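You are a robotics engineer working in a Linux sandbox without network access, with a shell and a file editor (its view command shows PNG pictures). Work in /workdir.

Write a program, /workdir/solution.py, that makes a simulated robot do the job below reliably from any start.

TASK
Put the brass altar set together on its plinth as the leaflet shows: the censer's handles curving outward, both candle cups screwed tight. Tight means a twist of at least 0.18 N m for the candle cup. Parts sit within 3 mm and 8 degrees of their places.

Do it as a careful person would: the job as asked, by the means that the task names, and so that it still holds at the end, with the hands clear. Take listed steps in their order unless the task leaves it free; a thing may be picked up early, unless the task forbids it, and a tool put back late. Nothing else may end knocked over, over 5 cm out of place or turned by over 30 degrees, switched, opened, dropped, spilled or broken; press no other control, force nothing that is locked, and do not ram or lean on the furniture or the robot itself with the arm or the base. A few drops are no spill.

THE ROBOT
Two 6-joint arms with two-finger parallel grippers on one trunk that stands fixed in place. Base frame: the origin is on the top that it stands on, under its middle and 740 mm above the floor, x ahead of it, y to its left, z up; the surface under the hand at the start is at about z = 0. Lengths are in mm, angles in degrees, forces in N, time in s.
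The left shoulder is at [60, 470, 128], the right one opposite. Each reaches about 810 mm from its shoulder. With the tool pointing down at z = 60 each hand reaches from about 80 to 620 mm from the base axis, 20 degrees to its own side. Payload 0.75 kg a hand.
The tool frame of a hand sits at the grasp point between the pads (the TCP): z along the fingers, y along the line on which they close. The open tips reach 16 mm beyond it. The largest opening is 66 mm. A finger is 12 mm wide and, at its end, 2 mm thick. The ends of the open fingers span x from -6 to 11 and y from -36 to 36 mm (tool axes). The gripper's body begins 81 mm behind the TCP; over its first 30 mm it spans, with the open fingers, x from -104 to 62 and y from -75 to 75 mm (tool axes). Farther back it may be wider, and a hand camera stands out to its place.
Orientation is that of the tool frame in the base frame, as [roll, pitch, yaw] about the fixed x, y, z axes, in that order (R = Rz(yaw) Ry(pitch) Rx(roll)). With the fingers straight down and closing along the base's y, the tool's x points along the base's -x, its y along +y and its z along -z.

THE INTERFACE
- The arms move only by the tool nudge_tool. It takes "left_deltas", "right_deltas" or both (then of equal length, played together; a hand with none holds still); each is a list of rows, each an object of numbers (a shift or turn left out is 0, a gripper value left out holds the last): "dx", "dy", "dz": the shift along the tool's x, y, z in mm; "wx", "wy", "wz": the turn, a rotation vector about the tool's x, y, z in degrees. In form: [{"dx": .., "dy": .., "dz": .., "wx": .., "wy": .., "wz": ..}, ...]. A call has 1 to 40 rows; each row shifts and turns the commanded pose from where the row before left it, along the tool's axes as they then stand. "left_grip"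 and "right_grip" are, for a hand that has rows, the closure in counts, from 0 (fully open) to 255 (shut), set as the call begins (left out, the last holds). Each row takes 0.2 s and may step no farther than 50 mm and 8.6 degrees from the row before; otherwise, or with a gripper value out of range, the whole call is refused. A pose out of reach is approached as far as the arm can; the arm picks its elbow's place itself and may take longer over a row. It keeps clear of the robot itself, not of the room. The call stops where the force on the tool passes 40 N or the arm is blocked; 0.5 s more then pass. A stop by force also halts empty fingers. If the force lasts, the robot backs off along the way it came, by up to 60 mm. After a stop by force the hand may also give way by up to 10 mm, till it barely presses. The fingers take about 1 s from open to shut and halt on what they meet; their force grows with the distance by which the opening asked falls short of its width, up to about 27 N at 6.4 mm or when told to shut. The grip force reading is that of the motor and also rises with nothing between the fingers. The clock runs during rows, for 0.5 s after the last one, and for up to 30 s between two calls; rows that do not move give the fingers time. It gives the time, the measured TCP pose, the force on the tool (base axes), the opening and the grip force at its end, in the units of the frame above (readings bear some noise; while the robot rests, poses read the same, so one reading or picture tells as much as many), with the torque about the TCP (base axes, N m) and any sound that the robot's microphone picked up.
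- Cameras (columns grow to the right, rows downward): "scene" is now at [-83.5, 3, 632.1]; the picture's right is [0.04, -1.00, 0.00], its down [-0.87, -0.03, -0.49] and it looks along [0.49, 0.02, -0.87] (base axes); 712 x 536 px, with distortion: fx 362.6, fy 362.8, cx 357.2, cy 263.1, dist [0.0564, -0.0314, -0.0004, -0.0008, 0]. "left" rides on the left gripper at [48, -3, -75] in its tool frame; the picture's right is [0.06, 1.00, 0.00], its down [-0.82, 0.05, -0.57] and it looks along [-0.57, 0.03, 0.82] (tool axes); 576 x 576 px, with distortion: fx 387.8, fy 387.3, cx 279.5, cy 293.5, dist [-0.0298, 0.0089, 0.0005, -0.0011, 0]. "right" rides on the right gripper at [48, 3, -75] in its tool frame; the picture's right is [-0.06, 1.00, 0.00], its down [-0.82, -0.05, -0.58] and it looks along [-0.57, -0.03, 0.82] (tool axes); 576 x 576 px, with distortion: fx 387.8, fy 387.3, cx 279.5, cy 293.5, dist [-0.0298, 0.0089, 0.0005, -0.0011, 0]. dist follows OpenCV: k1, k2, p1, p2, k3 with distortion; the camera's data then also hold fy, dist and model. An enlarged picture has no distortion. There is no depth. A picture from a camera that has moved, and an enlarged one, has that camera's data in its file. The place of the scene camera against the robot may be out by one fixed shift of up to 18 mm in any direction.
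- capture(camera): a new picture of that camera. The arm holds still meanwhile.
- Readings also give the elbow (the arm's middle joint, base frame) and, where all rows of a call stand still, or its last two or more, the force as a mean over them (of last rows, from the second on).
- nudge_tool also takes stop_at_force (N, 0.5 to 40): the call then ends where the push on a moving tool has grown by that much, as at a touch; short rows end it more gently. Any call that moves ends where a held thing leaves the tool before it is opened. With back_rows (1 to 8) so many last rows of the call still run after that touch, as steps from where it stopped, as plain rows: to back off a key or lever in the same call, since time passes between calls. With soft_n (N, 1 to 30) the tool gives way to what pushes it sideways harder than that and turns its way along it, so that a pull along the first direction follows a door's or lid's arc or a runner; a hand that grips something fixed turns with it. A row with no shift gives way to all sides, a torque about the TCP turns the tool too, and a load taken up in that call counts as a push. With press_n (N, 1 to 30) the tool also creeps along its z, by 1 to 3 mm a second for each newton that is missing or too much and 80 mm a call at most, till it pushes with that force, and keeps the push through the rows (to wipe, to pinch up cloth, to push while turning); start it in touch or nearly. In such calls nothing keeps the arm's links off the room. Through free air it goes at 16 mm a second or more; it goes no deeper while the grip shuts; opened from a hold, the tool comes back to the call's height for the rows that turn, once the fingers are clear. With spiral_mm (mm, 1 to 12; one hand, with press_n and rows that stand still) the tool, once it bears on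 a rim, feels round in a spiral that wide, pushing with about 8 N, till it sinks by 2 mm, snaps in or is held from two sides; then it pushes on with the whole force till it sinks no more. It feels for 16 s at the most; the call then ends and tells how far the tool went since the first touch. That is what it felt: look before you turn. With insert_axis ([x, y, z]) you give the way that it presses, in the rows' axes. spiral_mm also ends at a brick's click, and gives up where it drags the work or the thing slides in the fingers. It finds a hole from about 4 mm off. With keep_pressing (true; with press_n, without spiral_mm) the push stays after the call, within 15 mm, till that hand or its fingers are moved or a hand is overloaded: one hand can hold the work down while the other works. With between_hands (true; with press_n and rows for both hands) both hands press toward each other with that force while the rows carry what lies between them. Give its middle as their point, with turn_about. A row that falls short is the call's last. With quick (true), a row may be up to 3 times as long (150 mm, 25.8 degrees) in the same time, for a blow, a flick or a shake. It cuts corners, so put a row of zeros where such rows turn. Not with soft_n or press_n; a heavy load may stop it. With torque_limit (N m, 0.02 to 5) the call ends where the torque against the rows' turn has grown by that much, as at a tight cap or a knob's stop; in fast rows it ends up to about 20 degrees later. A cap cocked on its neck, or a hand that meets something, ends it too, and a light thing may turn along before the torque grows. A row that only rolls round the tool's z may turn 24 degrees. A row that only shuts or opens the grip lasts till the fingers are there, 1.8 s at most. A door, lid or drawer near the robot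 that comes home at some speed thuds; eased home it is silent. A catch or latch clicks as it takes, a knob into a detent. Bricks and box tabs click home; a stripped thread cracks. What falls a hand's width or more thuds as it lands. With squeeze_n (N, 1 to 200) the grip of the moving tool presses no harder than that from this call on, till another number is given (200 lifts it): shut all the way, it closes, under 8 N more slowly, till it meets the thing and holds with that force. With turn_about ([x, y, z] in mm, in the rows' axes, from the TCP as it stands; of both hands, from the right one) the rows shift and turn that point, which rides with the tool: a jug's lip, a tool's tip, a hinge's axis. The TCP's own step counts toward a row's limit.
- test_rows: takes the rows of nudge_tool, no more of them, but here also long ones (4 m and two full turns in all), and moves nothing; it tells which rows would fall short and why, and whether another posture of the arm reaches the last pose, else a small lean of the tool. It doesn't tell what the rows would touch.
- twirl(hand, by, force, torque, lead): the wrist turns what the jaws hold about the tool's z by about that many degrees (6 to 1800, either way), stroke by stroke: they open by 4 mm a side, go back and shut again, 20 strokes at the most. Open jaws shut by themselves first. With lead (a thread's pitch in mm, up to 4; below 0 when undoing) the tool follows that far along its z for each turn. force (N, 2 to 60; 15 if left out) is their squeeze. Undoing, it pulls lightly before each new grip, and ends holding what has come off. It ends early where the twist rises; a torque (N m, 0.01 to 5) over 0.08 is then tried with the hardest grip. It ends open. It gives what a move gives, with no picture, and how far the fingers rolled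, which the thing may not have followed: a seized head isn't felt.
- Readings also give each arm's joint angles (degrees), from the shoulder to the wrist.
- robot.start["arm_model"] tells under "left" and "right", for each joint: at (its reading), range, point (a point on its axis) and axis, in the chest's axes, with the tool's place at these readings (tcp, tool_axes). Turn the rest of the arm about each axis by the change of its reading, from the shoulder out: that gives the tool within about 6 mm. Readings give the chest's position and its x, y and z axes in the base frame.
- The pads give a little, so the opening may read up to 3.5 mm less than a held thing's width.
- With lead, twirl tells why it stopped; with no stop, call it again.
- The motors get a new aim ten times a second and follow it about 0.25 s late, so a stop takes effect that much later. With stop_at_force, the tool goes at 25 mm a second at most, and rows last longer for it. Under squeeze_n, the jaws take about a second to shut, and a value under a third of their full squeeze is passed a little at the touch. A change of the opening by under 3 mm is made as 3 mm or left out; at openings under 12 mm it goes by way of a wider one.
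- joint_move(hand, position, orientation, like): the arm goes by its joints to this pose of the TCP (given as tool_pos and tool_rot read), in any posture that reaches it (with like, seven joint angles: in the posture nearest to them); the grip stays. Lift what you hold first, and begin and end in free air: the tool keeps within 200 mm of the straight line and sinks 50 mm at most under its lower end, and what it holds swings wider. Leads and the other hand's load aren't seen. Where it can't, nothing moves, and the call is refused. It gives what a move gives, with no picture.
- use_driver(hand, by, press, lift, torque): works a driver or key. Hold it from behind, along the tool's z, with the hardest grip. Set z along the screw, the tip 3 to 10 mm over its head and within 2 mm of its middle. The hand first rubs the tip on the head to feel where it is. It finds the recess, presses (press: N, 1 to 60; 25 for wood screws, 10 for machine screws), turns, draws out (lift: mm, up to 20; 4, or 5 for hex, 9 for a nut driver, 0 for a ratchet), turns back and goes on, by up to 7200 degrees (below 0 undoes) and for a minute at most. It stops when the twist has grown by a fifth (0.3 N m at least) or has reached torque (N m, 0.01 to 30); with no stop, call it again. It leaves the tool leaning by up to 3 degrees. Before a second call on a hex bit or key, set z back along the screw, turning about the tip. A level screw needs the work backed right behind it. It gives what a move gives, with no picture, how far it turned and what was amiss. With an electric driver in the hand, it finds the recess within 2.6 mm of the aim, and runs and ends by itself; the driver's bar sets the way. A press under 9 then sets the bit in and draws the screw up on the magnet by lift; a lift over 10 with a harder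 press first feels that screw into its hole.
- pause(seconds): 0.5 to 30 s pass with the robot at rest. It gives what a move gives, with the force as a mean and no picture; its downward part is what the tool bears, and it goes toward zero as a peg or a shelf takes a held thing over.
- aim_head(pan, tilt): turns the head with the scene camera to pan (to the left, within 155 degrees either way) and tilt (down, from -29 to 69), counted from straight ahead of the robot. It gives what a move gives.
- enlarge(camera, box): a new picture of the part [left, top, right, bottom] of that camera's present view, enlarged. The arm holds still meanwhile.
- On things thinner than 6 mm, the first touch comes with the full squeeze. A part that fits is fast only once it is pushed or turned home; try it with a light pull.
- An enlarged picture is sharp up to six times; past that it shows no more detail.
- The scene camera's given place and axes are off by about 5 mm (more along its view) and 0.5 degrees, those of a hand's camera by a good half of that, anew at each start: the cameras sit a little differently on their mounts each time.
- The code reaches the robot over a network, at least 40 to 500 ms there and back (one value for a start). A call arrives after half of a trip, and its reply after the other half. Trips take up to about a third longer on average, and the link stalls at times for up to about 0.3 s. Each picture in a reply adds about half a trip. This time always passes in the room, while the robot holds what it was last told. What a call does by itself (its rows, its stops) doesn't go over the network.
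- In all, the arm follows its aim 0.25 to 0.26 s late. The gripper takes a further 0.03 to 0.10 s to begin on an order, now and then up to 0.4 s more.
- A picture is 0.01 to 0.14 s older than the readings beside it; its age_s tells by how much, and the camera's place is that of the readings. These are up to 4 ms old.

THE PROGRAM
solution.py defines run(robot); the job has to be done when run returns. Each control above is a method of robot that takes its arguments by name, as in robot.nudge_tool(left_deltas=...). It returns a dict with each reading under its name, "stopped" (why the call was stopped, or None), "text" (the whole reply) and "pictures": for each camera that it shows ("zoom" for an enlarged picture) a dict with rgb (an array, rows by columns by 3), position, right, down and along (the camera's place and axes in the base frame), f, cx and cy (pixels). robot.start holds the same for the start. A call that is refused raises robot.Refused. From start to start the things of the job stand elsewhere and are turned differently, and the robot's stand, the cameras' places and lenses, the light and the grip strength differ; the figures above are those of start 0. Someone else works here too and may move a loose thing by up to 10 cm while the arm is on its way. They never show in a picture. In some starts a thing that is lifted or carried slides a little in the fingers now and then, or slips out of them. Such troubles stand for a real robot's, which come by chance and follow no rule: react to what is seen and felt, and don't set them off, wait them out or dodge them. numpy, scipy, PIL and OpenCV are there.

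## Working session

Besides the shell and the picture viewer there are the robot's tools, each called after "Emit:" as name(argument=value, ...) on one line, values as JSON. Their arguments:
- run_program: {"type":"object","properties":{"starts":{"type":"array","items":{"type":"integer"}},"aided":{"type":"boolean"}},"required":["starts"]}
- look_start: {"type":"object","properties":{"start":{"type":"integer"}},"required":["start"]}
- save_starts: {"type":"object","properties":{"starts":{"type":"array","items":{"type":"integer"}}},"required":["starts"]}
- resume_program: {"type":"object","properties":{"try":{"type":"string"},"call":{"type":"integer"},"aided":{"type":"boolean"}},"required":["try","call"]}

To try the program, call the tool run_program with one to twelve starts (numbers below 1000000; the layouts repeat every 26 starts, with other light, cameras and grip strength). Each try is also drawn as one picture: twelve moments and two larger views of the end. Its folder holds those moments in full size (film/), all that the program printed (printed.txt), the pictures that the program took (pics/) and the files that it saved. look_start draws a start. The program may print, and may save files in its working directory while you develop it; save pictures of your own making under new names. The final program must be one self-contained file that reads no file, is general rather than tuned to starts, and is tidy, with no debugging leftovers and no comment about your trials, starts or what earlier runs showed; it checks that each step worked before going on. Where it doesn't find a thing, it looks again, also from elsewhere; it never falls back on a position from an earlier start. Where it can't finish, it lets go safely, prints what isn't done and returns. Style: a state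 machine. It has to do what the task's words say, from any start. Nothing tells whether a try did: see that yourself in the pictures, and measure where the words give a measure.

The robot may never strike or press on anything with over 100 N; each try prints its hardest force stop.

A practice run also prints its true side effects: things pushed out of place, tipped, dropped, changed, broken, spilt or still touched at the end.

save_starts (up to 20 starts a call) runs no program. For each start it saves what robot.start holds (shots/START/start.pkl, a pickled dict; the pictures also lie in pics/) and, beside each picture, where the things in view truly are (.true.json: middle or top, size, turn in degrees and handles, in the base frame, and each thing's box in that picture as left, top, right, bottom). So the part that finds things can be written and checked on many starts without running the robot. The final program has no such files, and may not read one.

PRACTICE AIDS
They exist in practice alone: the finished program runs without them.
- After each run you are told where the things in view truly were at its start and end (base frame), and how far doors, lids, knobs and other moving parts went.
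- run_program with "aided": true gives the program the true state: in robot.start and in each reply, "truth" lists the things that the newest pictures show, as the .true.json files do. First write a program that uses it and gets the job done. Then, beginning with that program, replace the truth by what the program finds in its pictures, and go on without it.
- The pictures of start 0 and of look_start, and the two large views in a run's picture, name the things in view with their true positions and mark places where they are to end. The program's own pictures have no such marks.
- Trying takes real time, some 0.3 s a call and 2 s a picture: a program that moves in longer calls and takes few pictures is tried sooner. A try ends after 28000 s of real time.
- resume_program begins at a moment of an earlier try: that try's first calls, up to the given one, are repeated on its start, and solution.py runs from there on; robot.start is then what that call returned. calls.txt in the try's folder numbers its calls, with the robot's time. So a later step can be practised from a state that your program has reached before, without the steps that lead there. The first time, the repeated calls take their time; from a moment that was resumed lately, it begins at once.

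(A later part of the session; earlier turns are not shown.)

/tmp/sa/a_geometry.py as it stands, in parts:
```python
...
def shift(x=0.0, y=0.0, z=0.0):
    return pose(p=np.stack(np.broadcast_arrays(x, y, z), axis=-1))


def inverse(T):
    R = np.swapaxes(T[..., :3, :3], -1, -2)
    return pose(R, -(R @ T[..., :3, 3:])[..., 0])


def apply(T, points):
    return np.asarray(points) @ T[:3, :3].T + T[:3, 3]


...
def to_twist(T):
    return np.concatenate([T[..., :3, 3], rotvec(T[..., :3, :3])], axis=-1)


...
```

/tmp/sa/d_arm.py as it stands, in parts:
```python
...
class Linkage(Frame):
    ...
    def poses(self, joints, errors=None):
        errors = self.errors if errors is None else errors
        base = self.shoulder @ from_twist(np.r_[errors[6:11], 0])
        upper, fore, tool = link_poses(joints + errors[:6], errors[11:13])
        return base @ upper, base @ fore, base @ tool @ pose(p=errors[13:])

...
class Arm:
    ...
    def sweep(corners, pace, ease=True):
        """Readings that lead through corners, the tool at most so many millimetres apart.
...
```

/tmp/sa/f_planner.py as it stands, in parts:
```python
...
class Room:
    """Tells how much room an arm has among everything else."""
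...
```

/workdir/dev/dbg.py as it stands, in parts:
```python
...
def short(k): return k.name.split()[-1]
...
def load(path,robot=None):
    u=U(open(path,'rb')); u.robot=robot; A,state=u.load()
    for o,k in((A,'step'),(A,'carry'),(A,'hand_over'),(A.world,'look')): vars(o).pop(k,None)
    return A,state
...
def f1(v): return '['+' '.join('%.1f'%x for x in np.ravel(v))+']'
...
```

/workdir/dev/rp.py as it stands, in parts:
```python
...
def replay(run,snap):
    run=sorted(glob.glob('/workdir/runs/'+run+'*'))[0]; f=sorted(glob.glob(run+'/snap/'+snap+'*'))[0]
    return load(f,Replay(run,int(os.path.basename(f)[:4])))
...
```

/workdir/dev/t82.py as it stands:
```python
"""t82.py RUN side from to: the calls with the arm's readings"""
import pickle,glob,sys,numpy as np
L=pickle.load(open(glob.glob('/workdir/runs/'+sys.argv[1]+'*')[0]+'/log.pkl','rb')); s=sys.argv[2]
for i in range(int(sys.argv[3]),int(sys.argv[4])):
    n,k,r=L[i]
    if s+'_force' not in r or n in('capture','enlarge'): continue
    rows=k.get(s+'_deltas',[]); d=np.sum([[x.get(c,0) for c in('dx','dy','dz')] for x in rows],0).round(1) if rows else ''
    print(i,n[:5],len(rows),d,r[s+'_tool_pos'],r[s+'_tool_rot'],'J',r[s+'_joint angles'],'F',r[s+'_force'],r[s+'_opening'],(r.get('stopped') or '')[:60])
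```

```bash
cd /workdir; sed -n 24,112p src/f_planner.py; cd dev; python t82.py 032*163 left 214 262 | cut -c1-230
```

```text
class Room:
    """Tells how much room an arm has among everything else."""

    def __init__(self, world, arm, ignoring=(), adding=()):
        self.arm = arm
        ignoring = [arm.load, *arm.bodies[1:], *ignoring]
        points = np.vstack([apply(body.world, body.mesh.cloud) for body in (*world.bodies, *adding) if body not in ignoring])
        self.points = points[points[:, 2] > 1.5]
        self.tree = KDTree(self.points, balanced_tree=False)
        self.robot_points = np.vstack([apply(arm.shoulder, ARM_BASE.sparse), CAMERA_POLE.mesh.sparse])

    def near(self, T, middle, radius):
        found = self.tree.query_ball_point(apply(T, middle), radius, return_sorted=False)
        return apply(inverse(T), self.points[found])

    def at(self, T, closed, opened):
        """The room, up to 30 mm, of the fingers between two openings and of the rest of the arm."""
        fingers, hand = height_of_hand(T, opened)
        fingers = min(fingers, finger_distances(self.near(T, (0, 0, -30), 100), closed, opened).min(initial=30))
        hand = min(hand, hand_distances(self.near(T, (-20, 0, -125), 135)).min(initial=30))
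        hand = min(hand, hand_distances(apply(inverse(T), self.robot_points)).min() - SHY_OF_ROBOT)
        forearm = apply(self.arm.linkage.poses(self.arm.solve(T))[1], np.linspace((0, 0, 0), (0, 0, FOREARM + 20), 9))
        return fingers, min(hand, self.tree.query(forearm, distance_upper_bound=90)[0].min() - 50)

    def in_transit(self, T):
        """The least room of the fingers as they are, the arm and what it holds."""
        fingers, hand = self.at(T, self.arm.opening, self.arm.opening)
        room, load = min(fingers, hand - 5), self.arm.load
        if load:
            points = apply(T @ load.T, load.mesh.sparse)
            room = min(room, points[:, 2].min(), self.tree.query(points, distance_upper_bound=32)[0].min() - 2)
        return room

    def penalty(self, poses, closed, opened):
        """The cost of how near the hand comes to things at the poses, as it opens or closes."""
        fingers, hand = np.min([self.at(T, closed, opened) for T in poses], axis=0)
        if fingers < 0.8 or hand < 0:
            return np.inf
        return max(0, 1.5 - fingers / 4) ** 2 + max(0, 2 - hand / 12) ** 2 + (hand < 7) * (27 - hand)

    def way_out(self, T):
        """Where the hand is to lift what it has taken: straight up, unless that is tight and a slant leaves more room."""
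        def spare(direction):
            return min(self.in_transit(pose(p=direction * far) @ T) - far / 6 for far in range(12, 61, 12))

        if spare(UP) > 0:
            return shift(z=25) @ T
        slants = [(spin("z", yaw) @ spin("y", lean))[:3, 2] for lean in (25, 50, 72) for yaw in range(0, 360, 45)]
        slants = [direction for direction in slants if self.arm.can_glide(T, pose(p=direction * 45) @ T)]
        return pose(p=max([UP] + slants, key=lambda direction: spare(direction) + 3 * direction[2]) * 45) @ T

    def raised(self, T, height):
        """Readings for the pose lifted to a height, drawn in, pushed out or turned as far as the arm needs."""
        joints, outward = self.arm.solve(T), unit((T[:3, 3] - self.arm.shoulder[:3, 3]) * (1, 1, 0))
        options = self.arm.solve(pose(p=np.outer([0, -20, 20, -40, 40, -70, -110], outward) + UP * (height - T[2, 3])) @ T)
        options = joints + (options - joints + 180) % 360 - 180
        return np.clip(options[np.argmin(np.maximum(strain(options), 1.5))], *JOINT_LIMITS)

    def way(self, start, goal, margin):
        """The readings at the corners of the lowest clear way between two tool poses, or None."""
        ends = self.arm.solve(np.array([start, goal]))
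        rooms = [self.in_transit(T) - 1.5 for T in (start, goal)]
        low, high = sorted((start[2, 3], goal[2, 3]))
        for height in [low, *(high + rise for rise in (0, 30, 60, 100, 150, 210))]:
            corners = [ends[0], *(self.raised(T, height) for T in (start, goal) if T[2, 3] < height - 1), ends[1]]
            poses = self.arm.linkage.poses(self.arm.sweep(corners, 12, ease=False))[2]
            tapers = [room + margin * gap(poses, T)[0] / 90 for room, T in zip(rooms, (start, goal))]
            needed = np.minimum(margin, np.minimum(*tapers))
            order = np.argsort(np.arange(len(poses)) % 5, kind="stable")
            if all(self.in_transit(poses[k]) >= needed[k] for k in order):
                return corners
        return None


# ---------------------------------------------------------------- choosing grasps

TAKE, SEAT, SET_DOWN, OFFER, RECEIVE = "take", "seat", "set down", "offer", "receive"
HOVER, SHORT_DROP = 12.0, 2.0
# A hand that leans farther than this hides the seat from the other cameras.
CLEAR_VIEW = 40.0
# Handles and cups are light enough to be turned into line by pads that close on them askew.
SKEWS = [pose(p=PINCH - 2 * UP) @ from_twist((0, 0, 0, 13 * x, 0, 13 * z)) @ pose(p=-PINCH)
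         for x, z in itertools.product((-1, 0, 1), repeat=2)]
SWIVELS = {HANDLE: (-50, -25, 25, 50), CUP: (-22, 22)}
Move = namedtuple("Move", "action arm subject part_pose tool_pose width opening")
Stroke = namedtuple("Stroke", "arm grasp first middle last")


214 nudge 2 [-1.8  2.3  2.8] [120.8, -220.7, 79.6] [-175.8, 42.0, 85.3] J [81.2, 50.5, 0.0, 48.1, 19.6, 42.7, -25.0] F [-3.6, 21.2, 0.6] 65.6 
215 nudge 2 [ 2.3 -2.1  2.1] [120.3, -222.3, 77.0] [-175.7, 41.7, 85.1] J [81.2, 51.2, 0.0, 47.1, 19.6, 43.3, -25.0] F [-5.0, 24.7, -1.4] 65.6 
216 nudge 2 [-2.3  1.1  1.9] [120.7, -224.9, 77.0] [-176.0, 42.2, 85.0] J [81.3, 51.8, 0.0, 46.3, 19.4, 43.0, -24.9] F [-2.9, 21.1, -0.5] 65.6 
217 nudge 2 [ 2.5 -1.1  1.9] [119.7, -225.4, 76.8] [-176.2, 42.2, 84.9] J [81.4, 51.8, 0.0, 46.2, 19.1, 43.0, -24.7] F [-0.4, 2.8, 2.8] 65.6 
218 nudge 2 [ 0.3  3.8 -0.9] [119.3, -224.3, 75.0] [-175.6, 41.5, 85.1] J [81.3, 52.2, 0.0, 45.7, 19.3, 44.0, -24.6] F [-4.5, 25.5, -0.8] 65.6 
219 nudge 1 [0. 0. 0.] [120.2, -225.1, 74.9] [-175.7, 41.7, 85.1] J [81.3, 52.2, 0.0, 45.6, 19.2, 43.7, -24.6] F [-0.6, 1.8, 5.0] 55.6 
220 nudge 6 [-39.3  -3.  -41.4] [120.4, -223.4, 87.9] [-175.7, 40.8, 84.9] J [81.3, 52.1, 0.0, 43.1, 18.1, 47.3, -23.3] F [0.7, -6.2, -11.1] 55.6 
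222 nudge 40 [ 207.7  158.6 -324.6] [119.9, -214.5, 78.1] [-175.0, 37.7, 85.0] J [81.2, 52.0, 0.0, 43.7, 17.5, 49.7, -22.8] F [1.4, -7.5, -0.2] 55.6 stopped in row 7 (left hand): the force on the tool passed i
223 joint 0  [119.5, -213.2, 76.9] [-175.1, 37.2, 84.9] J [81.2, 52.0, 0.0, 43.8, 17.4, 50.1, -22.8] F [-3.8, 21.8, -6.6] 55.6 
224 nudge 6 [-28.2  -1.1 -34.9] [120.3, -212.6, 97.6] [-175.1, 36.8, 84.7] J [81.1, 51.8, 0.0, 40.1, 16.4, 54.4, -21.4] F [0.8, -2.6, -9.5] 55.6 
226 nudge 40 [ 258.   204.6 -363.6] [119.6, -206.7, 80.6] [-174.5, 35.0, 85.1] J [81.1, 51.8, 0.0, 42.7, 16.6, 53.6, -21.7] F [1.5, -8.7, 0.4] 55.6 stopped in row 3 (left hand): the force on the tool passed i
227 joint 0  [119.8, -205.4, 80.0] [-174.5, 34.6, 85.0] J [81.1, 51.8, 0.0, 42.6, 16.4, 54.1, -21.6] F [-3.4, 13.7, -5.6] 55.6 
228 nudge 6 [-27.6  -6.  -35.6] [118.8, -205.1, 96.8] [-174.4, 34.3, 84.8] J [81.1, 51.6, 0.0, 39.7, 15.9, 57.4, -20.6] F [1.4, -5.1, -11.8] 55.6 
230 nudge 40 [ 213.1  182.4 -335.3] [117.4, -196.8, 82.8] [-173.7, 31.8, 85.2] J [81.1, 51.5, 0.0, 41.6, 15.7, 58.2, -20.4] F [-2.4, 14.9, -4.6] 55.6 stopped in row 6 (left hand): the force on the tool passed i
231 joint 0  [117.7, -196.4, 82.5] [-173.8, 31.6, 85.1] J [81.1, 51.5, 0.0, 41.6, 15.6, 58.4, -20.4] F [-2.9, 15.7, -7.7] 55.6 
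232 nudge 6 [-25.5  -4.6 -38.1] [115.8, -196.4, 107.9] [-173.4, 31.7, 85.0] J [81.2, 51.3, 0.0, 37.3, 15.4, 62.7, -19.3] F [-0.1, 0.0, -11.7] 55.6 
234 nudge 40 [ 217.   174.9 -322.9] [115.2, -188.4, 93.7] [-172.8, 29.3, 85.1] J [81.1, 51.3, 0.0, 39.3, 15.3, 63.4, -19.4] F [-3.5, 26.5, -8.6] 55.6 stopped in row 5 (left hand): the force on the tool passed i
235 joint 0  [115.2, -188.3, 93.2] [-172.9, 29.2, 85.0] J [81.1, 51.3, 0.0, 39.2, 15.3, 63.4, -19.4] F [2.9, -16.3, -2.4] 55.6 
236 nudge 6 [ -4.8  -1.7 -10.3] [114.4, -186.5, 110.7] [-172.8, 28.9, 84.7] J [81.1, 51.1, 0.0, 36.3, 15.0, 66.9, -18.8] F [-4.8, 25.0, -9.9] 55.6 
238 nudge 40 [  11.7  -44.9 -213.6] [114.5, -179.6, 94.3] [-172.4, 26.4, 85.1] J [81.1, 51.2, 0.0, 38.4, 14.7, 67.0, -18.6] F [-4.3, 27.7, -8.6] 55.6 stopped in row 4 (left hand): the force on the tool passed i
239 joint 0  [114.3, -179.4, 94.9] [-172.5, 26.3, 85.0] J [81.1, 51.3, 0.0, 38.1, 14.6, 67.3, -18.5] F [3.3, -18.9, 0.0] 55.6 
240 nudge 6 [ -3.7  -0.1 -11.6] [114.7, -177.6, 116.4] [-172.6, 26.2, 84.9] J [81.1, 51.1, 0.0, 34.3, 14.2, 71.3, -17.6] F [-4.7, 29.6, -10.1] 55.6 
242 nudge 40 [  21.   -52.  -207.8] [114.3, -171.6, 100.8] [-171.9, 23.9, 85.4] J [81.0, 51.3, 0.0, 36.3, 14.1, 71.5, -17.4] F [0.7, -5.5, -0.7] 55.6 stopped in row 4 (left hand): the force on the tool passed i
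243 joint 0  [114.4, -171.2, 102.1] [-172.0, 23.8, 85.3] J [81.1, 51.3, 0.0, 36.1, 14.0, 71.8, -17.3] F [3.5, -17.6, 0.0] 55.6 
244 nudge 6 [ -2.1  -2.2 -11. ] [113.5, -168.3, 122.8] [-171.8, 23.4, 85.1] J [81.1, 51.4, 0.0, 31.8, 13.8, 76.3, -16.5] F [-4.0, 29.1, -9.4] 55.6 
246 nudge 40 [  33.8  -51.7 -201.9] [113.1, -162.7, 99.0] [-171.3, 20.8, 85.3] J [81.0, 51.9, 0.0, 34.9, 13.8, 75.4, -16.7] F [-3.9, 26.1, -7.9] 55.6 stopped in row 3 (left hand): the force on the tool passed i
247 joint 0  [113.1, -162.6, 107.3] [-171.3, 21.0, 85.3] J [81.1, 51.8, 0.0, 33.4, 13.7, 76.7, -16.4] F [-3.7, 25.8, -8.5] 55.6 
248 nudge 6 [-12.5  -7.8 -42.7] [112.6, -158.5, 117.3] [-171.3, 19.8, 85.0] J [81.1, 52.5, 0.0, 29.9, 13.3, 80.6, -15.7] F [1.9, -15.6, -10.4] 55.6 
250 nudge 40 [  53.4  -48.  -167.5] [112.6, -156.1, 110.7] [-171.1, 18.9, 85.0] J [81.1, 52.5, 0.0, 31.0, 13.3, 80.6, -15.8] F [-1.9, 10.6, -5.9] 55.6 stopped in row 2 (left hand): the force on the tool passed i
252 joint 0  [112.0, -156.1, 112.1] [-171.0, 18.9, 85.1] J [81.1, 52.5, 0.0, 30.8, 13.4, 80.7, -15.6] F [1.8, -15.8, 0.0] 55.6 
253 nudge 40 [  44.3  -52.8 -195.7] [112.0, -152.4, 98.6] [-170.6, 17.3, 85.2] J [81.0, 52.6, 0.0, 32.8, 13.4, 80.2, -15.9] F [2.7, -13.2, 1.9] 55.6 stopped in row 4 (left hand): the force on the tool passed i
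254 joint 0  [111.6, -152.7, 103.8] [-170.6, 17.6, 85.2] J [81.0, 52.5, 0.0, 32.0, 13.5, 80.8, -15.8] F [0.6, -5.0, -1.4] 55.6 
255 nudge 6 [ -0.2  -2.2 -10.1] [111.1, -147.5, 104.1] [-170.3, 15.6, 84.8] J [81.0, 53.6, 0.0, 29.5, 13.3, 84.3, -15.4] F [0.2, 1.1, -0.5] 55.6 stopped in row 6 (left hand): the force on the tool passed i
257 joint 0  [111.2, -147.1, 105.9] [-170.4, 15.6, 84.8] J [81.0, 53.6, 0.0, 29.2, 13.2, 84.5, -15.4] F [-0.8, 6.2, -6.2] 55.6 
258 nudge 40 [  49.6  -53.8 -189.7] [110.3, -141.8, 96.5] [-169.8, 13.8, 84.9] J [81.0, 53.5, 0.0, 31.0, 13.3, 84.7, -15.3] F [-4.3, 26.7, -8.8] 55.6 stopped in row 5 (left hand): the force on the tool passed i
260 joint 0  [110.3, -142.0, 97.6] [-169.9, 13.9, 84.8] J [81.0, 53.6, 0.0, 30.6, 13.2, 85.0, -15.3] F [4.1, -17.4, 0.1] 55.6 
261 nudge 40 [  49.6  -53.1 -185.6] [100.1, -49.5, 263.1] [-169.7, 13.5, 84.5] J [80.5, 29.3, 0.0, 42.5, 13.6, 97.6, -13.3] F [4.2, -25.6, 4.9] 55.6 
```

```bash
cd /workdir/dev; cat dbg.py | head -120; ls ../runs/032*164/snap | sed -n 18,42p | tr '\n' ' '
```

```text
"""Runs the machine with a record of each look (overlay pictures in dbg/), snapshots and resumption."""
from u import *
import os,traceback,glob
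import g_machine as G
from g_machine import *
from log import Recorder
Move.__new__.__defaults__=(40.0,)
def short(k): return k.name.split()[-1]
KINDS=PARTS+[PLINTH,BLOCK,LEAFLET]
SHARED={**{'k'+k.name:k for k in KINDS},**{'m'+k.name:k.mesh for k in KINDS},'hand':HAND,'base':ARM_BASE,'up':UPPER_LINK,'fore':FORE_LINK,'pole':CAMERA_POLE,'polem':CAMERA_POLE.mesh,
  **{'f%d'%i:m for i,m in enumerate(FINGER_ENDS+FINGER_ROOTS)}}
IDS={id(v):k for k,v in SHARED.items()}
class P(pickle.Pickler):
    def persistent_id(s,o):
        if isinstance(o,Recorder): return 'robot'
        if isinstance(o,(Fit,View)) or type(o).__name__ in('function','method'): return 'none'
        if isinstance(o,np.ndarray) and o.ndim==3 and o.shape[0]>400 and o.dtype==np.uint8: return 'img%d,%d'%o.shape[:2]
        return IDS.get(id(o))
class U(pickle.Unpickler):
    robot=None
    def persistent_load(s,k):
        if k.startswith('img'): return np.zeros(tuple(map(int,k[3:].split(',')))+(3,),np.uint8)
        return s.robot if k=='robot' else None if k=='none' else SHARED[k]
def load(path,robot=None):
    u=U(open(path,'rb')); u.robot=robot; A,state=u.load()
    for o,k in((A,'step'),(A,'carry'),(A,'hand_over'),(A.world,'look')): vars(o).pop(k,None)
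    return A,state
def name(b): return short(b.kind) if hasattr(b,'kind') else 'finger'
def mkview(frame,png,focal,centre):
    v=View.__new__(View); v.rgb=cv2.imdecode(np.frombuffer(png,np.uint8),1).astype(np.float32); v.focal,v.centre,v.frame,v.camera=focal,centre,frame,frame; v.size=np.array(v.rgb.shape[1::-1]); return v
def prior(run,n=None):
    f=run if n is None else sorted(glob.glob(f'/workdir/runs/{run}*'))[0]+'/see/%03d.prior'%n
    w,views,watched,a=U(open(f,'rb')).load(); vars(w).pop('look',None)
    return w,[mkview(*v) for v in views],watched,a
def f1(v): return '['+' '.join('%.1f'%x for x in np.ravel(v))+']'
FIT=[None]; _fit=Fit.__init__
def fit_logged(s,*a,**k): FIT[0]=s; _fit(s,*a,**k)
Fit.__init__=fit_logged
import e_world
def best_logged(*a): FIT[0]=f=best_fit(*a); return f
if hasattr(e_world,"best_fit"): e_world.best_fit=best_logged
_ident=World.identify
def ident_logged(s,view,blob,kinds):
    t=_ident(s,view,blob,kinds)
    print('   found',f"{short(t.kind)} q{t.quality:.2f} {f1(t.middle)} tilt {angle_between(t.world[:3,2],UP):.0f}" if t else f'nothing at {f1(view.on_level(blob.mean(0),20))} n{len(blob)}'); return t
World.identify=ident_logged
_forget=World.forget
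def forget_logged(s,t): print('   forget',short(t.kind),f1(t.middle)); _forget(s,t)
World.forget=forget_logged
_shut=Assembly.shut_on
def shut_logged(s,arm,width):
    try: _shut(s,arm,width)
    finally: print('      shut',arm.opening,'of',width,'force',arm.reply[arm.side+'_grasp_force'])
Assembly.shut_on=shut_logged
_seat=Assembly.look_at_seat
def seat_logged(s,*a,**k):
    o=_seat(s,*a,**k); print('      offset',f1(o)); return o
Assembly.look_at_seat=seat_logged
_glide=Arm.glide
def glide_logged(s,goal,pace=4.,free=True,**k):
    a=s.pose; _glide(s,goal,pace,free,**k); p=s.load.T[:3,3] if s.load else PINCH
    if not free: print('      push',f1(apply(goal,p)-apply(a,p)),'miss',f1(apply(s.pose,p)-apply(goal,p)),'F',f1(s.reply[s.side+'_force']))
Arm.glide=glide_logged
def instrument(robot,limit=None,snap=None):
    for d in('dbg','snap','see'): os.makedirs(d,exist_ok=True)
    robot=Recorder(robot); base=0; state=None
    if snap:
        A,state=load(snap,robot); base=int(os.path.basename(snap)[:4])
    else: A=Assembly(robot)
    w=A.world; count=[0]; t0=time.time(); look=w.look
    def logged(views,watched,*a,**k):
        watched=list(watched); count[0]+=1
        P(open(f'see/{count[0]:03d}.prior','wb')).dump((w,[(v.frame,cv2.imencode('.png',v.rgb.clip(0,255).round().astype(np.uint8))[1].tobytes(),v.focal,v.centre) for v in views],watched,a))
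        t=time.time(); ok=look(views,watched,*a,**k); f=FIT[0]
        txt=' '.join(f"{name(b)}:"+'/'.join('%d'%(100*f.agreement(b,v)[0]) if f.agreement(b,v)[1] else '-' for v in views) for b in ok)
        bad=[name(b) for b in watched if b not in ok and any(v.shows(b) for v in views)]
        print(f"   look {count[0]} s{f.surprise if f else 0:.1f} {txt}",('NOT '+' '.join(bad)) if bad else '')
        for i,v in enumerate(views):
            cv2.imwrite(f'dbg/{count[0]:03d}_{i}.jpg',draw(v,w.bodies,[b for b in watched if v.shows(b)])[...,::-1],[1,93])
        pickle.dump([[(IDS[id(b.mesh)],inverse(v.frame.world)@b.world,b in ok) for b in w.bodies] for v in views],open(f'see/{count[0]:03d}.post','wb'))
        return ok
    w.look=logged
    seq=A.seq=[]
    def step(fn):
        t=fn.__name__; extra=''
        if t in('reach','carry','set_down','hand_over') and A.moves:
            extra=' '.join(f"{m.action[:4]}:{m.arm.side[0]}{angle_between(m.tool_pose[:3,2],-UP):.0f}" for m in A.moves)+' '+str(A.moves[-1].subject)
        n=base+len(robot.log)
        print(f"[{n} {robot.clock:.0f}s {time.time()-t0:.0f}r] {t} {extra}",flush=True)
        P(open(f'snap/{n:04d}_{t}.pkl','wb')).dump((A,t))
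        for e in robot.log[:-3]: e[2].pop('pictures',None)
        if limit and t=='choose' and len(w.seated)>=limit: raise SystemExit
        k=len(A.twists)
        def guarded():
            try: return fn()
            except Trouble as e: seq.append(f'{n}:{e}' if 'DROP' in str(e) else f'!{n}:{t}:{str(e)[:70]}'); raise
            except Exception as e: traceback.print_exc(file=sys.stdout,limit=-4); seq.append(f'!!{n}:{t}:{e!r}'[:100]); raise
        guarded.__name__=t
        nxt=Assembly.step(A,guarded)
        if t=='screw': print('      twist',' '.join('%d'%round(100*x) for x in A.twists[k:]))
        if t=='reach_for_cup' and A.stroke: print('      stroke',A.stroke.arm.side,'lean %.0f'%angle_between(A.stroke.grasp[:3,2],-UP),A.stroke.first,A.stroke.last)
        if t in('search','set_down') or t=='reach' and nxt==A.survey or t=='insert' and A.attempts in(3,6,9): seq.append(f'{n}:{t}')
        if t=='screw' and A.hard_strokes: seq.append('tw'+'/'.join('%d'%round(100*x) for x in A.twists[max(k,len(A.twists)-4):]))
        return nxt
    A.step=step
    return A,robot,state
def run(robot,limit=None,snap=None,hook=None,quiet=1):
    out=sys.stdout; sys.stdout=open('trace.txt','w')
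    A,robot,state=instrument(robot,limit,glob.glob('/workdir/runs/'+snap)[0] if snap else None)
    try:
        if hook: state=hook(A) or state
        state=getattr(A,state or 'begin')
        while state: state=A.step(state)
    except SystemExit: pass
    except Exception: traceback.print_exc(file=sys.stdout,limit=-4)
    pickle.dump([(n,k,{x:y for x,y in r.items() if x!='pictures'}) for n,k,r in robot.log],open('log.pkl','wb'))
    sys.stdout.close(); sys.stdout=out
    print('; '.join(A.seq)[:1100])
    for l in open('trace.txt').readlines()[-quiet:]: print(l.rstrip()[:160])
def dropper(seed,share=1.0,kinds=None,most=70):
0090_choose.pkl 0090_reach.pkl 0099_grasp.pkl 0109_carry.pkl 0109_decide.pkl 0112_align.pkl 0115_recover.pkl 0117_survey.pkl 0122_carry.pkl 0122_choose.pkl 0122_decide.pkl 0123_recover.pkl 0126_survey.pkl 0130_choose.pkl 0130_decide.pkl 0130_set_down.pkl 0140_choose.pkl 0140_reach.pkl 0145_choose.pkl 0145_reach.pkl 0151_grasp.pkl 0164_carry.pkl 0164_decide.pkl 0166_align.pkl 0179_insert.pkl 
```

```bash
cd /workdir; sed -n 250,506p src/c_vision.py
```

```text
    def closeup(self, point, radius):
        """An enlarged view of what lies within a radius of a point."""
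        seen = np.maximum(apply(inverse(self.world), point), (-np.inf, -np.inf, 1.0))
        flat = np.clip(seen / seen[2], -1.2, 1.2)
        middle = cv2.projectPoints(flat[None], np.zeros(3), np.zeros(3), self.matrix, self.distortion)[0].ravel()
        half = np.clip(radius * self.matrix[0, 0] * np.linalg.norm(flat) / seen[2], 48, self.resolution.min() / 2 - 1)
        middle = np.clip(middle, half, self.resolution - half)
        box = [int(v) for v in np.r_[middle - half, middle + half]]
        return View(self.robot.enlarge(camera=self.name, box=box)["pictures"]["zoom"], self)


class Evidence:
    """A view's tone of one material, zoomed, and without an opinion where certain bodies are."""

    def __init__(self, view, material, hiding, zoom):
        self.view, self.zoom = view, zoom
        self.tone = cv2.resize(view.tones[material], None, fx=zoom, fy=zoom, interpolation=cv2.INTER_AREA)
        hidden = np.zeros(self.tone.shape, np.uint8)
        for body in hiding:
            view.paint(hidden, body.mesh, body.world, 1, zoom)
        self.tone[cv2.dilate(hidden, np.ones((3, 3))) > 0] = 0

    def blobs(self, least):
        """The pixels, in the view, of each patch on the table that is larger than so many square millimetres."""
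        count, labels = cv2.connectedComponents((self.tone > 0.45).astype(np.uint8))
        blobs = []
        for label in np.flatnonzero(np.bincount(labels.ravel())[1:] > 5) + 1:
            pixels = (np.argwhere(labels == label)[:, ::-1] + 0.5) / self.zoom - 0.5
            point = self.view.on_level(pixels.mean(0), 20)
            if on_table(point) and len(pixels) > least * (self.view.scale(point) * self.zoom) ** 2:
                blobs.append(pixels)
        return sorted(blobs, key=len, reverse=True)

    def match(self, mesh, T, window):
        """Slides a silhouette about by up to so many pixels: its best score, 2 at most, and its offset there."""
        window = int(window * self.zoom) + 1
        pixels = self.view.project(apply(T, mesh.vertices)) * self.zoom
        low, high = (np.clip(p, -window, np.array(self.tone.shape[::-1]) + window).astype(int)
                     for p in (pixels.min(0), pixels.max(0)))
        corner, size = low - 5, high - low + 11
        inside = np.zeros(size[::-1], np.uint8)
        self.view.paint(inside, mesh, T, 1, self.zoom, corner)
        if not inside.any():
            return 0.0, np.zeros(2)
        ring = cv2.dilate(inside, np.ones((7, 7))) - inside
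        template = (inside / inside.sum() - ring / max(ring.sum(), 1)).astype(np.float32)
        patch = cv2.warpAffine(self.tone, np.c_[np.eye(2), window - corner], tuple(map(int, size + 2 * window)))
        _, score, _, best = cv2.minMaxLoc(cv2.matchTemplate(patch, template, cv2.TM_CCORR))
        return score, (np.array(best) - window) / self.zoom


# ---------------------------------------------------------------- fitting shapes to pictures

# The mix of the logarithms of red, green and blue by which a material stands out from the others.
STANDS_OUT = {"brass": (0, 1, -1), "red wood": (1, -1, 0), "light wood": (1, 0, -1), "paper": (1, 0, -0.5),
              "black": (-0.3, -0.25, -0.25)}
# Rounded, varnished edges mirror the table, which blurs the outline by so many millimetres.
OUTLINE_BLUR = {"red wood": 0.6, "light wood": 0.4}
# Brass that is seen at a flat angle mirrors the table. Below the first angle it looks dull, below the second like the table.
DULL, GRAZING = np.sin(np.radians([33, 16]))
Marks = namedtuple("Marks", "view body points normals targets weights outline found")


def mirrors_table(body, bodies):
    """Whether a body is of brass and has no other brass under it; a handle juts out beyond what bears it."""
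    others = [other for other in bodies if other is not body and other.mesh.material == "brass"]
    return body.mesh is HANDLE.mesh or body.mesh.material == "brass" and all(
        np.hypot(*(other.middle - body.middle)[:2]) > other.mesh.radius + 10 for other in others)


def edge_samples(view, body, bodies, spacing=5.0):
    """Visible points on a body's edges, their normals in the picture, and which of them are an outline of its colour."""
    mesh = body.mesh
    T = inverse(view.frame.world) @ body.world
    vertices = apply(T, mesh.vertices)
    facing = -np.sum((mesh.normals @ T[:3, :3].T)[mesh.sides] * unit(vertices[mesh.edges[:, :1]]), axis=2)
    front = facing > 0
    drawn = ((front[:, 0] != front[:, 1]) | (mesh.creased & front.all(1))) & (vertices[mesh.edges, 2].min(1) > 15)
    mirroring = front & mesh.exposed[mesh.sides] & mesh.creased[:, None] & mirrors_table(body, bodies)
    dull, grazing = (mirroring & (facing < limit) for limit in (DULL, GRAZING))
    fading, faint = (front.all(1) & (dull.sum(1) == 1))[drawn], np.all(grazing | ~front, axis=1)[drawn]
    edges = mesh.edges[drawn]
    ends = view.pixels(vertices[edges])
    lengths = np.linalg.norm(ends[:, 1] - ends[:, 0], axis=1)
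    total = np.cumsum(lengths)
    places = np.arange(spacing / 2, lengths.sum(), max(spacing, lengths.sum() / 1200))
    k = np.searchsorted(total, places)
    along = 1 - (total[k] - places) / lengths[k]
    a, b = vertices[edges[k].T]
    points = a + (b - a) * (along * a[:, 2] / (along * a[:, 2] + (1 - along) * b[:, 2]))[:, None]
    normals = unit(ends[k, 1] - ends[k, 0])[:, ::-1] * (1, -1)
    inside = view.holds(view.pixels(points), 5)
    points, normals, k = points[inside], normals[inside], k[inside]
    pixels = view.pixels(points)
    index, depth = view.cast(bodies, np.vstack([pixels, pixels + 1.5 * normals, pixels - 1.5 * normals]))
    index, depth = index.reshape(3, -1), depth.reshape(3, -1)
    alike = np.array([other.mesh.material in (mesh.material, "black") for other in bodies] + [False])[index[1:]]
    alike &= ~faint[k] & ~(fading[k] & (depth[1:] > depth[:0:-1]))
    mine = index[1:] == bodies.index(body)
    covered = (~mine & (depth[1:] < points[:, 2] - 4)).any(0)
    visible = (depth[0] > points[:, 2] - 0.7) & mine.any(0) & ~covered
    normals = np.where((alike[0] & ~alike[1])[:, None], -normals, normals)
    return apply(inverse(T), points[visible]), normals[visible], (alike[0] != alike[1])[visible]


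def agreed_offsets(strength, offsets, normals, reach):
    """The offsets along the normals that come from the one shift which lays most edges on steps."""
    line = np.linspace(-reach, reach, 2 * int(min(2 * reach, 12)) + 1)
    shifts = np.stack(np.meshgrid(line, line), axis=-1).reshape(-1, 2)
    columns = np.clip(np.round((normals @ shifts.T - offsets[0]) * 2), 0, len(offsets) - 1).astype(int)
    scores = np.take_along_axis(strength, columns, axis=1).sum(0)
    return normals @ shifts[np.argmax(scores * (1 - 0.15 * np.sum(shifts ** 2, axis=1) / reach ** 2))]


def find_edges(view, body, samples, reach):
    """Looks along the normals of a body's edges for the matching steps in the picture."""
    points, normals, outline = samples
    if not len(points):
        return None
    material, scale = body.mesh.material, view.scale(apply(body.world, points.mean(0)))
    pixels = view.project(apply(body.world, points))
    steps = np.arange(-np.ceil(reach) - 4, np.ceil(reach) + 4.1, 0.5)
    line = pixels[:, None] + normals[:, None] * steps[:, None]
    tangent = (normals[:, ::-1] * (1, -1))[:, None]
    colours = sum(view.sample(line + tangent * t) for t in (-1.5, 0, 1.5)) / 3
    logs = np.log(colours + 12)
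    ratio = logs @ np.array(STANDS_OUT[material], np.float32)
    drop = (ratio[:, :-6] - ratio[:, 6:]) / 0.22
    change = np.linalg.norm(logs[:, :-4] - logs[:, 4:], axis=2)[:, 1:-1] / 0.22
    strength = np.maximum(np.where(outline[:, None], drop, change), 0)
    offsets = steps[3:-3]
    blur = 0.4 ** 2 + (scale * np.where(outline, OUTLINE_BLUR.get(material, 0.15), 0.15)) ** 2
    trust = np.where(outline, 1.0, 0.4) / blur
    apart = offsets - agreed_offsets(np.sqrt(strength) * np.sqrt(trust[:, None]), offsets, normals, reach)[:, None]
    peak = np.zeros(strength.shape, bool)
    peak[:, 1:-1] = (strength[:, 1:-1] >= strength[:, :-2]) & (strength[:, 1:-1] > strength[:, 2:])
    window = np.where(outline, np.maximum(0.7 * reach, 4 * np.sqrt(blur)), 2.0)[:, None]
    score = np.tanh(strength / 1.5) * np.exp(-0.5 * (apart / window) ** 2) * peak * (np.abs(apart) <= window)
    best, rows = score.argmax(1), np.arange(len(points))
    found = (score[rows, best] > 0) & (strength[rows, best] > 0.55)

    # The edge lies where the colour changes fastest; a parabola gives the fraction of a pixel.
    patch = colours[rows[:, None], np.clip(best[:, None] + 3 + np.arange(-5, 6), 0, len(steps) - 1)]
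    slope = np.einsum("nkc,nc->nk", patch[:, 2:] - patch[:, :-2], unit(patch[:, 8] - patch[:, 2]))
    top = slope[:, 2:-2].argmax(1) + 2
    before, middle, after = (slope[rows, top + d] for d in (-1, 0, 1))
    fraction = np.clip(0.5 * (before - after) / np.minimum(before - 2 * middle + after, -1e-6), -1, 1)
    offset = offsets[best] + 0.5 * (top - 4 + fraction)

    # Neighbouring points share their errors, so the outline and the inner edges count as a limited number of them.
    weights = found * np.tanh(strength[rows, best] / 1.5) * (outline | (reach < 10 and material != "black"))
    weights *= trust / (1 + np.where(outline, weights[outline].sum(), weights[~outline].sum()) / 30)
    return Marks(view, body, points, normals, pixels + normals * offset[:, None], weights, outline, found)


def misses(marks):
    """How far, in pixels, each edge point lies from the step that was found for it."""
    return np.sum((marks.view.project(apply(marks.body.world, marks.points)) - marks.targets) * marks.normals, axis=1)


class Fit:
    """Corrects a belief until the edges of bodies match the views: each sighting is a view and a body."""

    def __init__(self, belief, sightings, bodies, reach=None):
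        self.belief = belief
        self.prior = np.linalg.inv(belief.covariance)
        self.moved = np.zeros(len(self.prior))
        self.reach = reach or self.align(sightings, bodies)
        for reach in [r for r in (30, 20, 12, 7, 4, 3, 2.5) if r <= self.reach]:
            marks = (find_edges(view, body, edge_samples(view, body, bodies), reach) for view, body in sightings)
            self.marks = [m for m in marks if m]
            for tolerance in (reach, reach * 0.6, reach * 0.45):
                information = self.adjust(tolerance)

        # A correction that is very large or fits poorly may be a mistake, so later pictures are left free to undo it.
        self.surprise = np.sqrt(self.moved @ self.prior @ self.moved)
        suspicion = max(0.5 - 8 / max(self.surprise, 4) ** 2, min(1, (0.8 - self.agreement()[0]) / 0.2))
        belief.covariance = np.linalg.inv(information) + suspicion * np.outer(self.moved, self.moved)

    def move(self, step):
        self.belief.move(step)
        self.moved += step

    def levers(self, view, body, points, directions):
        """How many pixels the unknowns move points of a body along directions in the picture."""
        camera, points = view.frame.world, apply(body.world, points)
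        seen = apply(inverse(camera), points)
        slopes = directions * view.focal / np.maximum(seen[:, 2:], 20)
        slopes = np.c_[slopes, -np.sum(slopes * seen[:, :2], axis=1) / np.maximum(seen[:, 2], 20)]
        return self.belief.levers(body, view.frame, points, slopes @ camera[:3, :3].T)

    def align(self, sightings, bodies):
        """Slides uncertain bodies onto their colours, and tells how far their edges may still be out."""
        covariance = self.belief.covariance.copy()

        def spread(view, body, point):
            J = self.levers(view, body, np.array([point, point]), np.eye(2))
            return J, J @ covariance @ J.T

        for view, body in sightings:
            J, S = spread(view, body, body.mesh.middle)
            window = 3.5 * np.sqrt(np.linalg.eigvalsh(S)[-1])
            if window > 10 and body.mesh.material in view.tones:
                size = body.mesh.radius * view.scale(body.middle)
                evidence = Evidence(view, body.mesh.material, view.hiding(body, bodies), min(1.0, 60 / size))
                score, offset = evidence.match(body.mesh, body.world, min(window, 200))
                if score > 0.4:
                    gain = covariance @ J.T @ np.linalg.inv(S + np.eye(2) * (1.5 + 0.02 * size) ** 2)
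                    self.move(gain @ offset)
                    covariance -= gain @ J @ covariance
        variances = [np.trace(spread(view, body, corner)[1]) for view, body in sightings
                     for corner in (body.mesh.low, body.mesh.high)]
        return max(7, 3 * np.sqrt(max(variances, default=0)))

    def adjust(self, tolerance):
        """One robust least-squares step."""
        information, pull = self.prior.copy(), self.prior @ self.moved
        for marks in self.marks:
            J = self.levers(marks.view, marks.body, marks.points, marks.normals)
            used = np.flatnonzero(J.any(0))
            J, miss = J[:, used], misses(marks)
            weights = marks.weights / (1 + (miss / tolerance) ** 2) ** 2
            information[np.ix_(used, used)] += J.T @ (J * weights[:, None])
            pull[used] += J.T @ (miss * weights)
        self.move(-np.linalg.solve(information, pull))
        return information

    def agreement(self, body=None, view=None, outline=True):
        """The share of outline points, or of inner ones, that the pictures bear out, and how many there are."""
        hits = count = 0
        for marks in self.marks:
            if body in (None, marks.body) and view in (None, marks.view):
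                blur = OUTLINE_BLUR.get(marks.body.mesh.material, 0.15) * marks.view.scale(marks.body.middle)
                chosen = marks.outline == outline
                hits += np.sum(chosen & marks.found & (np.abs(misses(marks)) < 1 + 2 * blur))
                count += np.sum(chosen)
        return hits / max(count, 1), count

    def merit(self):
        """How well outlines and inner edges are borne out, with each body counting alike."""
        found = (self.agreement(body, outline=outline) for body in {m.body for m in self.marks} for outline in (True, False))
        return sum((share - 0.5) * count / (count + 20) for share, count in found)


def best_fit(belief, sightings, bodies):
    """A wide search can go astray, so it is weighed against a narrow one from where things were taken to be."""
    before, wide = belief.save(), Fit(belief, sightings, bodies)
    if wide.reach < 20:
        return wide
    after, merit = belief.save(), wide.merit()
    belief.restore(before)
    narrow = Fit(belief, sightings, bodies, 12)
    if narrow.merit() > merit:
        return narrow
    belief.restore(after)
    return wide
```

```bash
cd /workdir/dev; grep -n "" ../runs/032*164/trace.txt | sed -n '/\[99 /,/\[140 /p' | cut -c1-150 | head -60; python t82.py 032*164 right 108 131 | cut -c1-200
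```

```text
64:[99 186s 217r] grasp 
65:      push [-1.6 -0.8 -4.7] miss [-1.5 -1.1 -2.0] F [3.4 1.4 3.7]
66:      push [0.5 0.8 -0.8] miss [0.3 1.1 0.3] F [-8.7 -4.8 0.5]
67:      push [-1.0 -1.3 -2.1] miss [-1.5 -0.6 -1.7] F [3.3 3.3 3.9]
68:      push [0.8 0.5 -0.2] miss [0.8 -0.6 -0.8] F [-5.0 -3.9 2.6]
69:      push [-1.4 0.4 -1.1] miss [0.2 -0.2 -0.9] F [2.3 0.9 4.3]
70:      shut 5.3 of 6 force 33.2
71:   look 18 s0.7 foot:96 
72:[109 203s 227r] decide 
73:[109 203s 227r] carry seat:r20 first foot
74:[112 215s 239r] align 
75:   look 19 s2.5 plinth:100/92/100 NOT foot
76:   look 20 s1.2 plinth:100/92/100 NOT foot
77:Trouble in 'align': the candlestick foot is not where it should be
78:[115 215s 245r] recover 
79:   look 21 s2.5  NOT foot
80:   look 22 s5.8  NOT foot
81:   look 23 s5.4  NOT foot
82:   look 24 s0.9  NOT foot
83:   look 25 s7.1  NOT foot
84:   look 26 s1.7  NOT foot
85:   look 27 s6.9  NOT foot
86:   look 28 s1.9  NOT foot
87:[117 220s 252r] survey 
88:   look 29 s1.5 plinth:89 NOT foot
89:[122 234s 266r] choose 
90:[122 234s 266r] decide 
91:[122 234s 266r] carry seat:r20 first foot
92:Trouble in 'carry': the right arm has not followed its way
93:[123 241s 273r] recover 
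94:   look 30 s4.5  NOT foot
95:   look 31 s2.1  NOT foot
96:   look 32 s2.4  NOT foot
97:   look 33 s5.9 foot:83 
98:[126 244s 278r] survey 
99:   look 34 s1.1 plinth:89 NOT foot
100:[130 254s 288r] choose 
101:[130 254s 288r] decide 
102:[130 254s 288r] set_down set :r49 None
103:   look 35 s2.0 foot:58 
104:      push [-3.5 5.5 -5.2] miss [-1.8 0.9 -1.6] F [2.3 10.1 -5.1]
105:      push [1.8 -0.9 -3.9] miss [-1.7 0.9 -0.7] F [-0.8 3.0 5.3]
106:      push [1.7 -0.9 -3.9] miss [-0.4 -0.0 3.8] F [-4.2 3.5 18.6]
107:      push [0.4 0.0 -4.0] miss [-0.1 -0.4 4.0] F [-5.1 2.5 19.2]
108:   look 36 s8.2 foot:100 
109:[140 276s 308r] choose 
109 nudge 40 [ 54.5 124.6  18.3] [419.3, -18.4, 106.1] [-179.6, -22.3, 88.1] J [46.4, 35.5, 0.0, 63.5, 16.5, 65.2, 133.3] F [3.0, 3.5, 8.1] 5.3 
110 nudge 2 [0. 0. 0.] [419.6, -20.7, 99.3] [-179.3, -21.5, 87.9] J [46.3, 36.0, 0.0, 63.8, 16.2, 65.2, 133.3] F [0.6, -0.8, 4.1] 5.3 
111 joint 0  [418.9, -21.5, 97.7] [-179.1, -21.3, 87.9] J [46.3, 36.0, 0.0, 64.0, 16.2, 65.2, 133.3] F [2.8, 1.8, 5.3] 5.3 
115 nudge 6 [ 20.    0.1 -50.1] [418.1, -22.5, 119.0] [-178.6, -20.7, 87.9] J [46.3, 35.5, 0.0, 60.5, 15.7, 69.8, 134.4] F [-0.6, 0.1, -8.6] 5.3 
117 nudge 40 [   2.  -141.2 -270.8] [299.2, -466.8, 278.0] [179.7, 13.8, -102.9] J [-10.7, -23.1, 0.0, 104.6, 13.9, 98.1, -85.9] F [10.1, -0.7, 2.8] 5.3 
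118 nudge 2 [0. 0. 0.] [298.8, -467.6, 277.8] [179.7, 13.8, -102.7] J [-10.9, -23.2, 0.0, 104.6, 13.9, 98.1, -86.2] F [9.2, -0.4, 1.8] 5.3 
119 joint 0  [298.6, -467.6, 277.7] [179.7, 13.8, -102.8] J [-10.9, -23.2, 0.0, 104.6, 13.9, 98.2, -86.2] F [8.3, 0.6, 1.0] 5.3 
120 aim_h 0  [298.4, -467.6, 277.6] [179.7, 13.8, -102.8] J [-10.9, -23.2, 0.0, 104.7, 13.9, 98.2, -86.2] F [9.0, -0.3, -0.1] 5.3 
122 nudge 28 [-333.6 -414.3  189.5] [428.4, -26.2, 114.8] [-177.8, -20.8, -3.2] J [56.0, 38.2, 0.0, 56.7, -17.4, 72.9, -117.9] F [2.2, -7.2, 13.0] 5.6 
123 joint 0  [428.3, -26.2, 115.0] [-177.9, -20.8, -3.0] J [56.0, 38.2, 0.0, 56.7, -17.4, 72.9, -118.1] F [6.4, 8.2, 1.5] 5.3 
124 nudge 6 [ 14.1  -2.7 -37.2] [427.0, -26.9, 135.9] [-177.9, -20.6, -3.1] J [56.0, 37.7, 0.0, 53.6, -17.0, 76.6, -119.1] F [0.7, 0.3, -10.7] 5.3 
126 nudge 28 [ 267.8  432.2 -131.1] [299.4, -465.3, 277.1] [179.5, 13.8, -102.4] J [-10.3, -23.0, 0.0, 104.6, 13.9, 98.2, -86.0] F [10.3, 0.1, 2.6] 5.3 
127 joint 0  [298.2, -465.2, 277.5] [179.5, 13.8, -102.6] J [-10.4, -23.2, 0.0, 104.7, 13.9, 98.2, -85.8] F [9.7, -0.7, 3.0] 5.3 
128 aim_h 0  [298.0, -465.4, 277.4] [179.5, 13.8, -102.7] J [-10.4, -23.2, 0.0, 104.8, 13.9, 98.2, -85.8] F [7.4, -1.0, 0.0] 5.3 
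130 nudge 32 [-162.3   46.3  140.1] [221.7, -322.0, 104.7] [179.2, -47.6, -61.6] J [71.4, 0.3, 0.0, 128.6, -32.0, 88.7, -34.7] F [-0.5, 0.3, 1.2] 5.3 
```

```bash
cd /workdir/dev; cat > t113.py <<'E'
"""t113.py RUN snap: the way that a carry takes, and the room along it"""
from rp import *
A,state=replay(sys.argv[1],sys.argv[2]); arm=A.arm; w=A.world; mv=A.moves[0]
goal=shift(z=PLACES[mv.subject].depth+HOVER)@mv.tool_pose
room=Room(w,arm); c=room.way(arm.pose,goal,22)
print('things',[(short(t.kind),f1(t.middle)) for t in w.things])
print('held',f1(to_twist(inverse(arm.load.T))))
for J in arm.sweep(c,30)[::2]:
    T=arm.linkage.poses(J)[2]; P=T@arm.load.T; pts=apply(P,arm.load.mesh.sparse); d,i=room.tree.query(pts)
    print(f1(J),f1(T[:3,3]),'part low %.0f'%pts[:,2].min(),'room %.0f'%d.min(),f1(room.points[i[d.argmin()]]))
E
python t113.py 032*164 0109_carry; cat ../runs/032*164/*.txt | grep -i -m8 "foot" | cut -c1-200; ls ../runs/032*164
```

```text
things [('plinth', '[428.1 118.3 14.8]'), ('block', '[469.7 -181.8 11.9]'), ('bowl', '[262.4 -77.8 36.2]'), ('stand', '[276.4 90.8 19.2]'), ('lid', '[531.9 433.3 30.5]'), ('foot', '[388.4 -189.1 74.8]'), ('dish', '[307.9 457.3 8.0]'), ('foot', '[430.5 253.2 79.4]'), ('dish', '[552.5 -262.9 8.1]'), ('handle', '[206.3 -183.5 5.8]'), ('cup', '[139.7 -201.3 12.9]'), ('stem', '[188.2 374.6 28.0]'), ('handle', '[305.9 -200.5 5.9]'), ('stem', '[422.4 -301.3 28.0]'), ('cup', '[316.4 277.5 12.8]'), ('leaflet', '[621.6 82.9 132.5]')]
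held [5.0 0.1 54.5 0.2 -160.2 -0.3]
[36.6 32.0 74.4 9.6 92.4 22.9] [393.3 -187.8 78.8] part low 24 room 30 [444.7 -204.4 9.1]
[36.6 31.1 72.3 9.6 95.3 23.3] [393.7 -187.4 97.2] part low 42 room 42 [444.7 -204.4 9.1]
[37.0 30.0 68.7 9.9 98.6 28.7] [395.2 -181.2 124.2] part low 69 room 61 [459.6 -201.4 24.0]
[38.1 30.7 67.5 10.6 95.1 42.0] [400.7 -162.0 121.0] part low 64 room 55 [459.6 -143.5 24.1]
[39.3 31.4 66.3 11.3 91.6 55.4] [405.8 -142.4 118.7] part low 60 room 49 [459.6 -143.5 24.1]
[40.4 32.1 65.1 12.0 88.1 68.6] [410.5 -122.5 117.5] part low 59 room 46 [406.4 -64.9 21.9]
[41.5 32.8 63.9 12.7 84.8 81.1] [414.4 -103.8 117.1] part low 59 room 37 [414.3 -61.8 23.4]
[42.3 33.2 63.2 13.2 82.5 89.8] [416.8 -90.5 117.4] part low 59 room 32 [417.2 -48.2 29.4]
[43.2 33.8 62.2 13.7 79.6 100.7] [419.6 -73.9 118.4] part low 60 room 31 [417.2 -48.2 29.4]
[44.1 34.3 61.2 14.3 76.9 111.0] [421.8 -58.3 119.9] part low 62 room 33 [399.5 -44.4 29.4]
[44.9 34.8 60.4 14.8 74.4 120.7] [423.5 -43.4 121.8] part low 65 room 35 [393.9 -21.4 29.4]
[45.7 35.3 59.5 15.3 71.9 130.0] [424.9 -29.4 124.1] part low 69 room 39 [394.3 -3.0 29.5]
[46.1 35.9 60.7 15.7 68.7 134.5] [425.6 -21.6 113.8] part low 59 room 30 [449.4 11.0 29.7]
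[46.1 36.4 62.8 16.0 66.3 133.8] [425.5 -21.7 99.0] part low 44 room 15 [421.5 -44.7 29.5]
!112:align:the candlestick foot is not where it should be; !122:carry:the right arm has not followed its way; 130:set_down; tw8/9/2/37; tw33; tw12/28/26/28; tw26/33
   found foot q0.85 [390.1 -186.5 54.5] tilt 0
   found foot q0.87 [400.1 367.4 54.6] tilt 0
   look 5 s1.4 plinth:100 block:100 stand:83 lid:93 foot:96 dish:64 cup:77 NOT bowl foot stem
   look 6 s4.0 plinth:99 block:93 bowl:56 stand:90 foot:81 foot:100 dish:65 cup:57 handle:73 stem:87 cup:95 NOT handle
   look 7 s2.0 plinth:100 stand:100 lid:68 foot:100 cup:100 
   look 8 s3.3 plinth:97 block:100 bowl:100 stand:93 lid:68 foot:94 foot:92 NOT dish cup
   look 9 s1.9 plinth:100 bowl:95 stand:97 foot:96 cup:100 NOT block lid
calls.txt
dbg
film
film.png
log.pkl
pics
printed.txt
see
snap
solution.py
trace.txt
```

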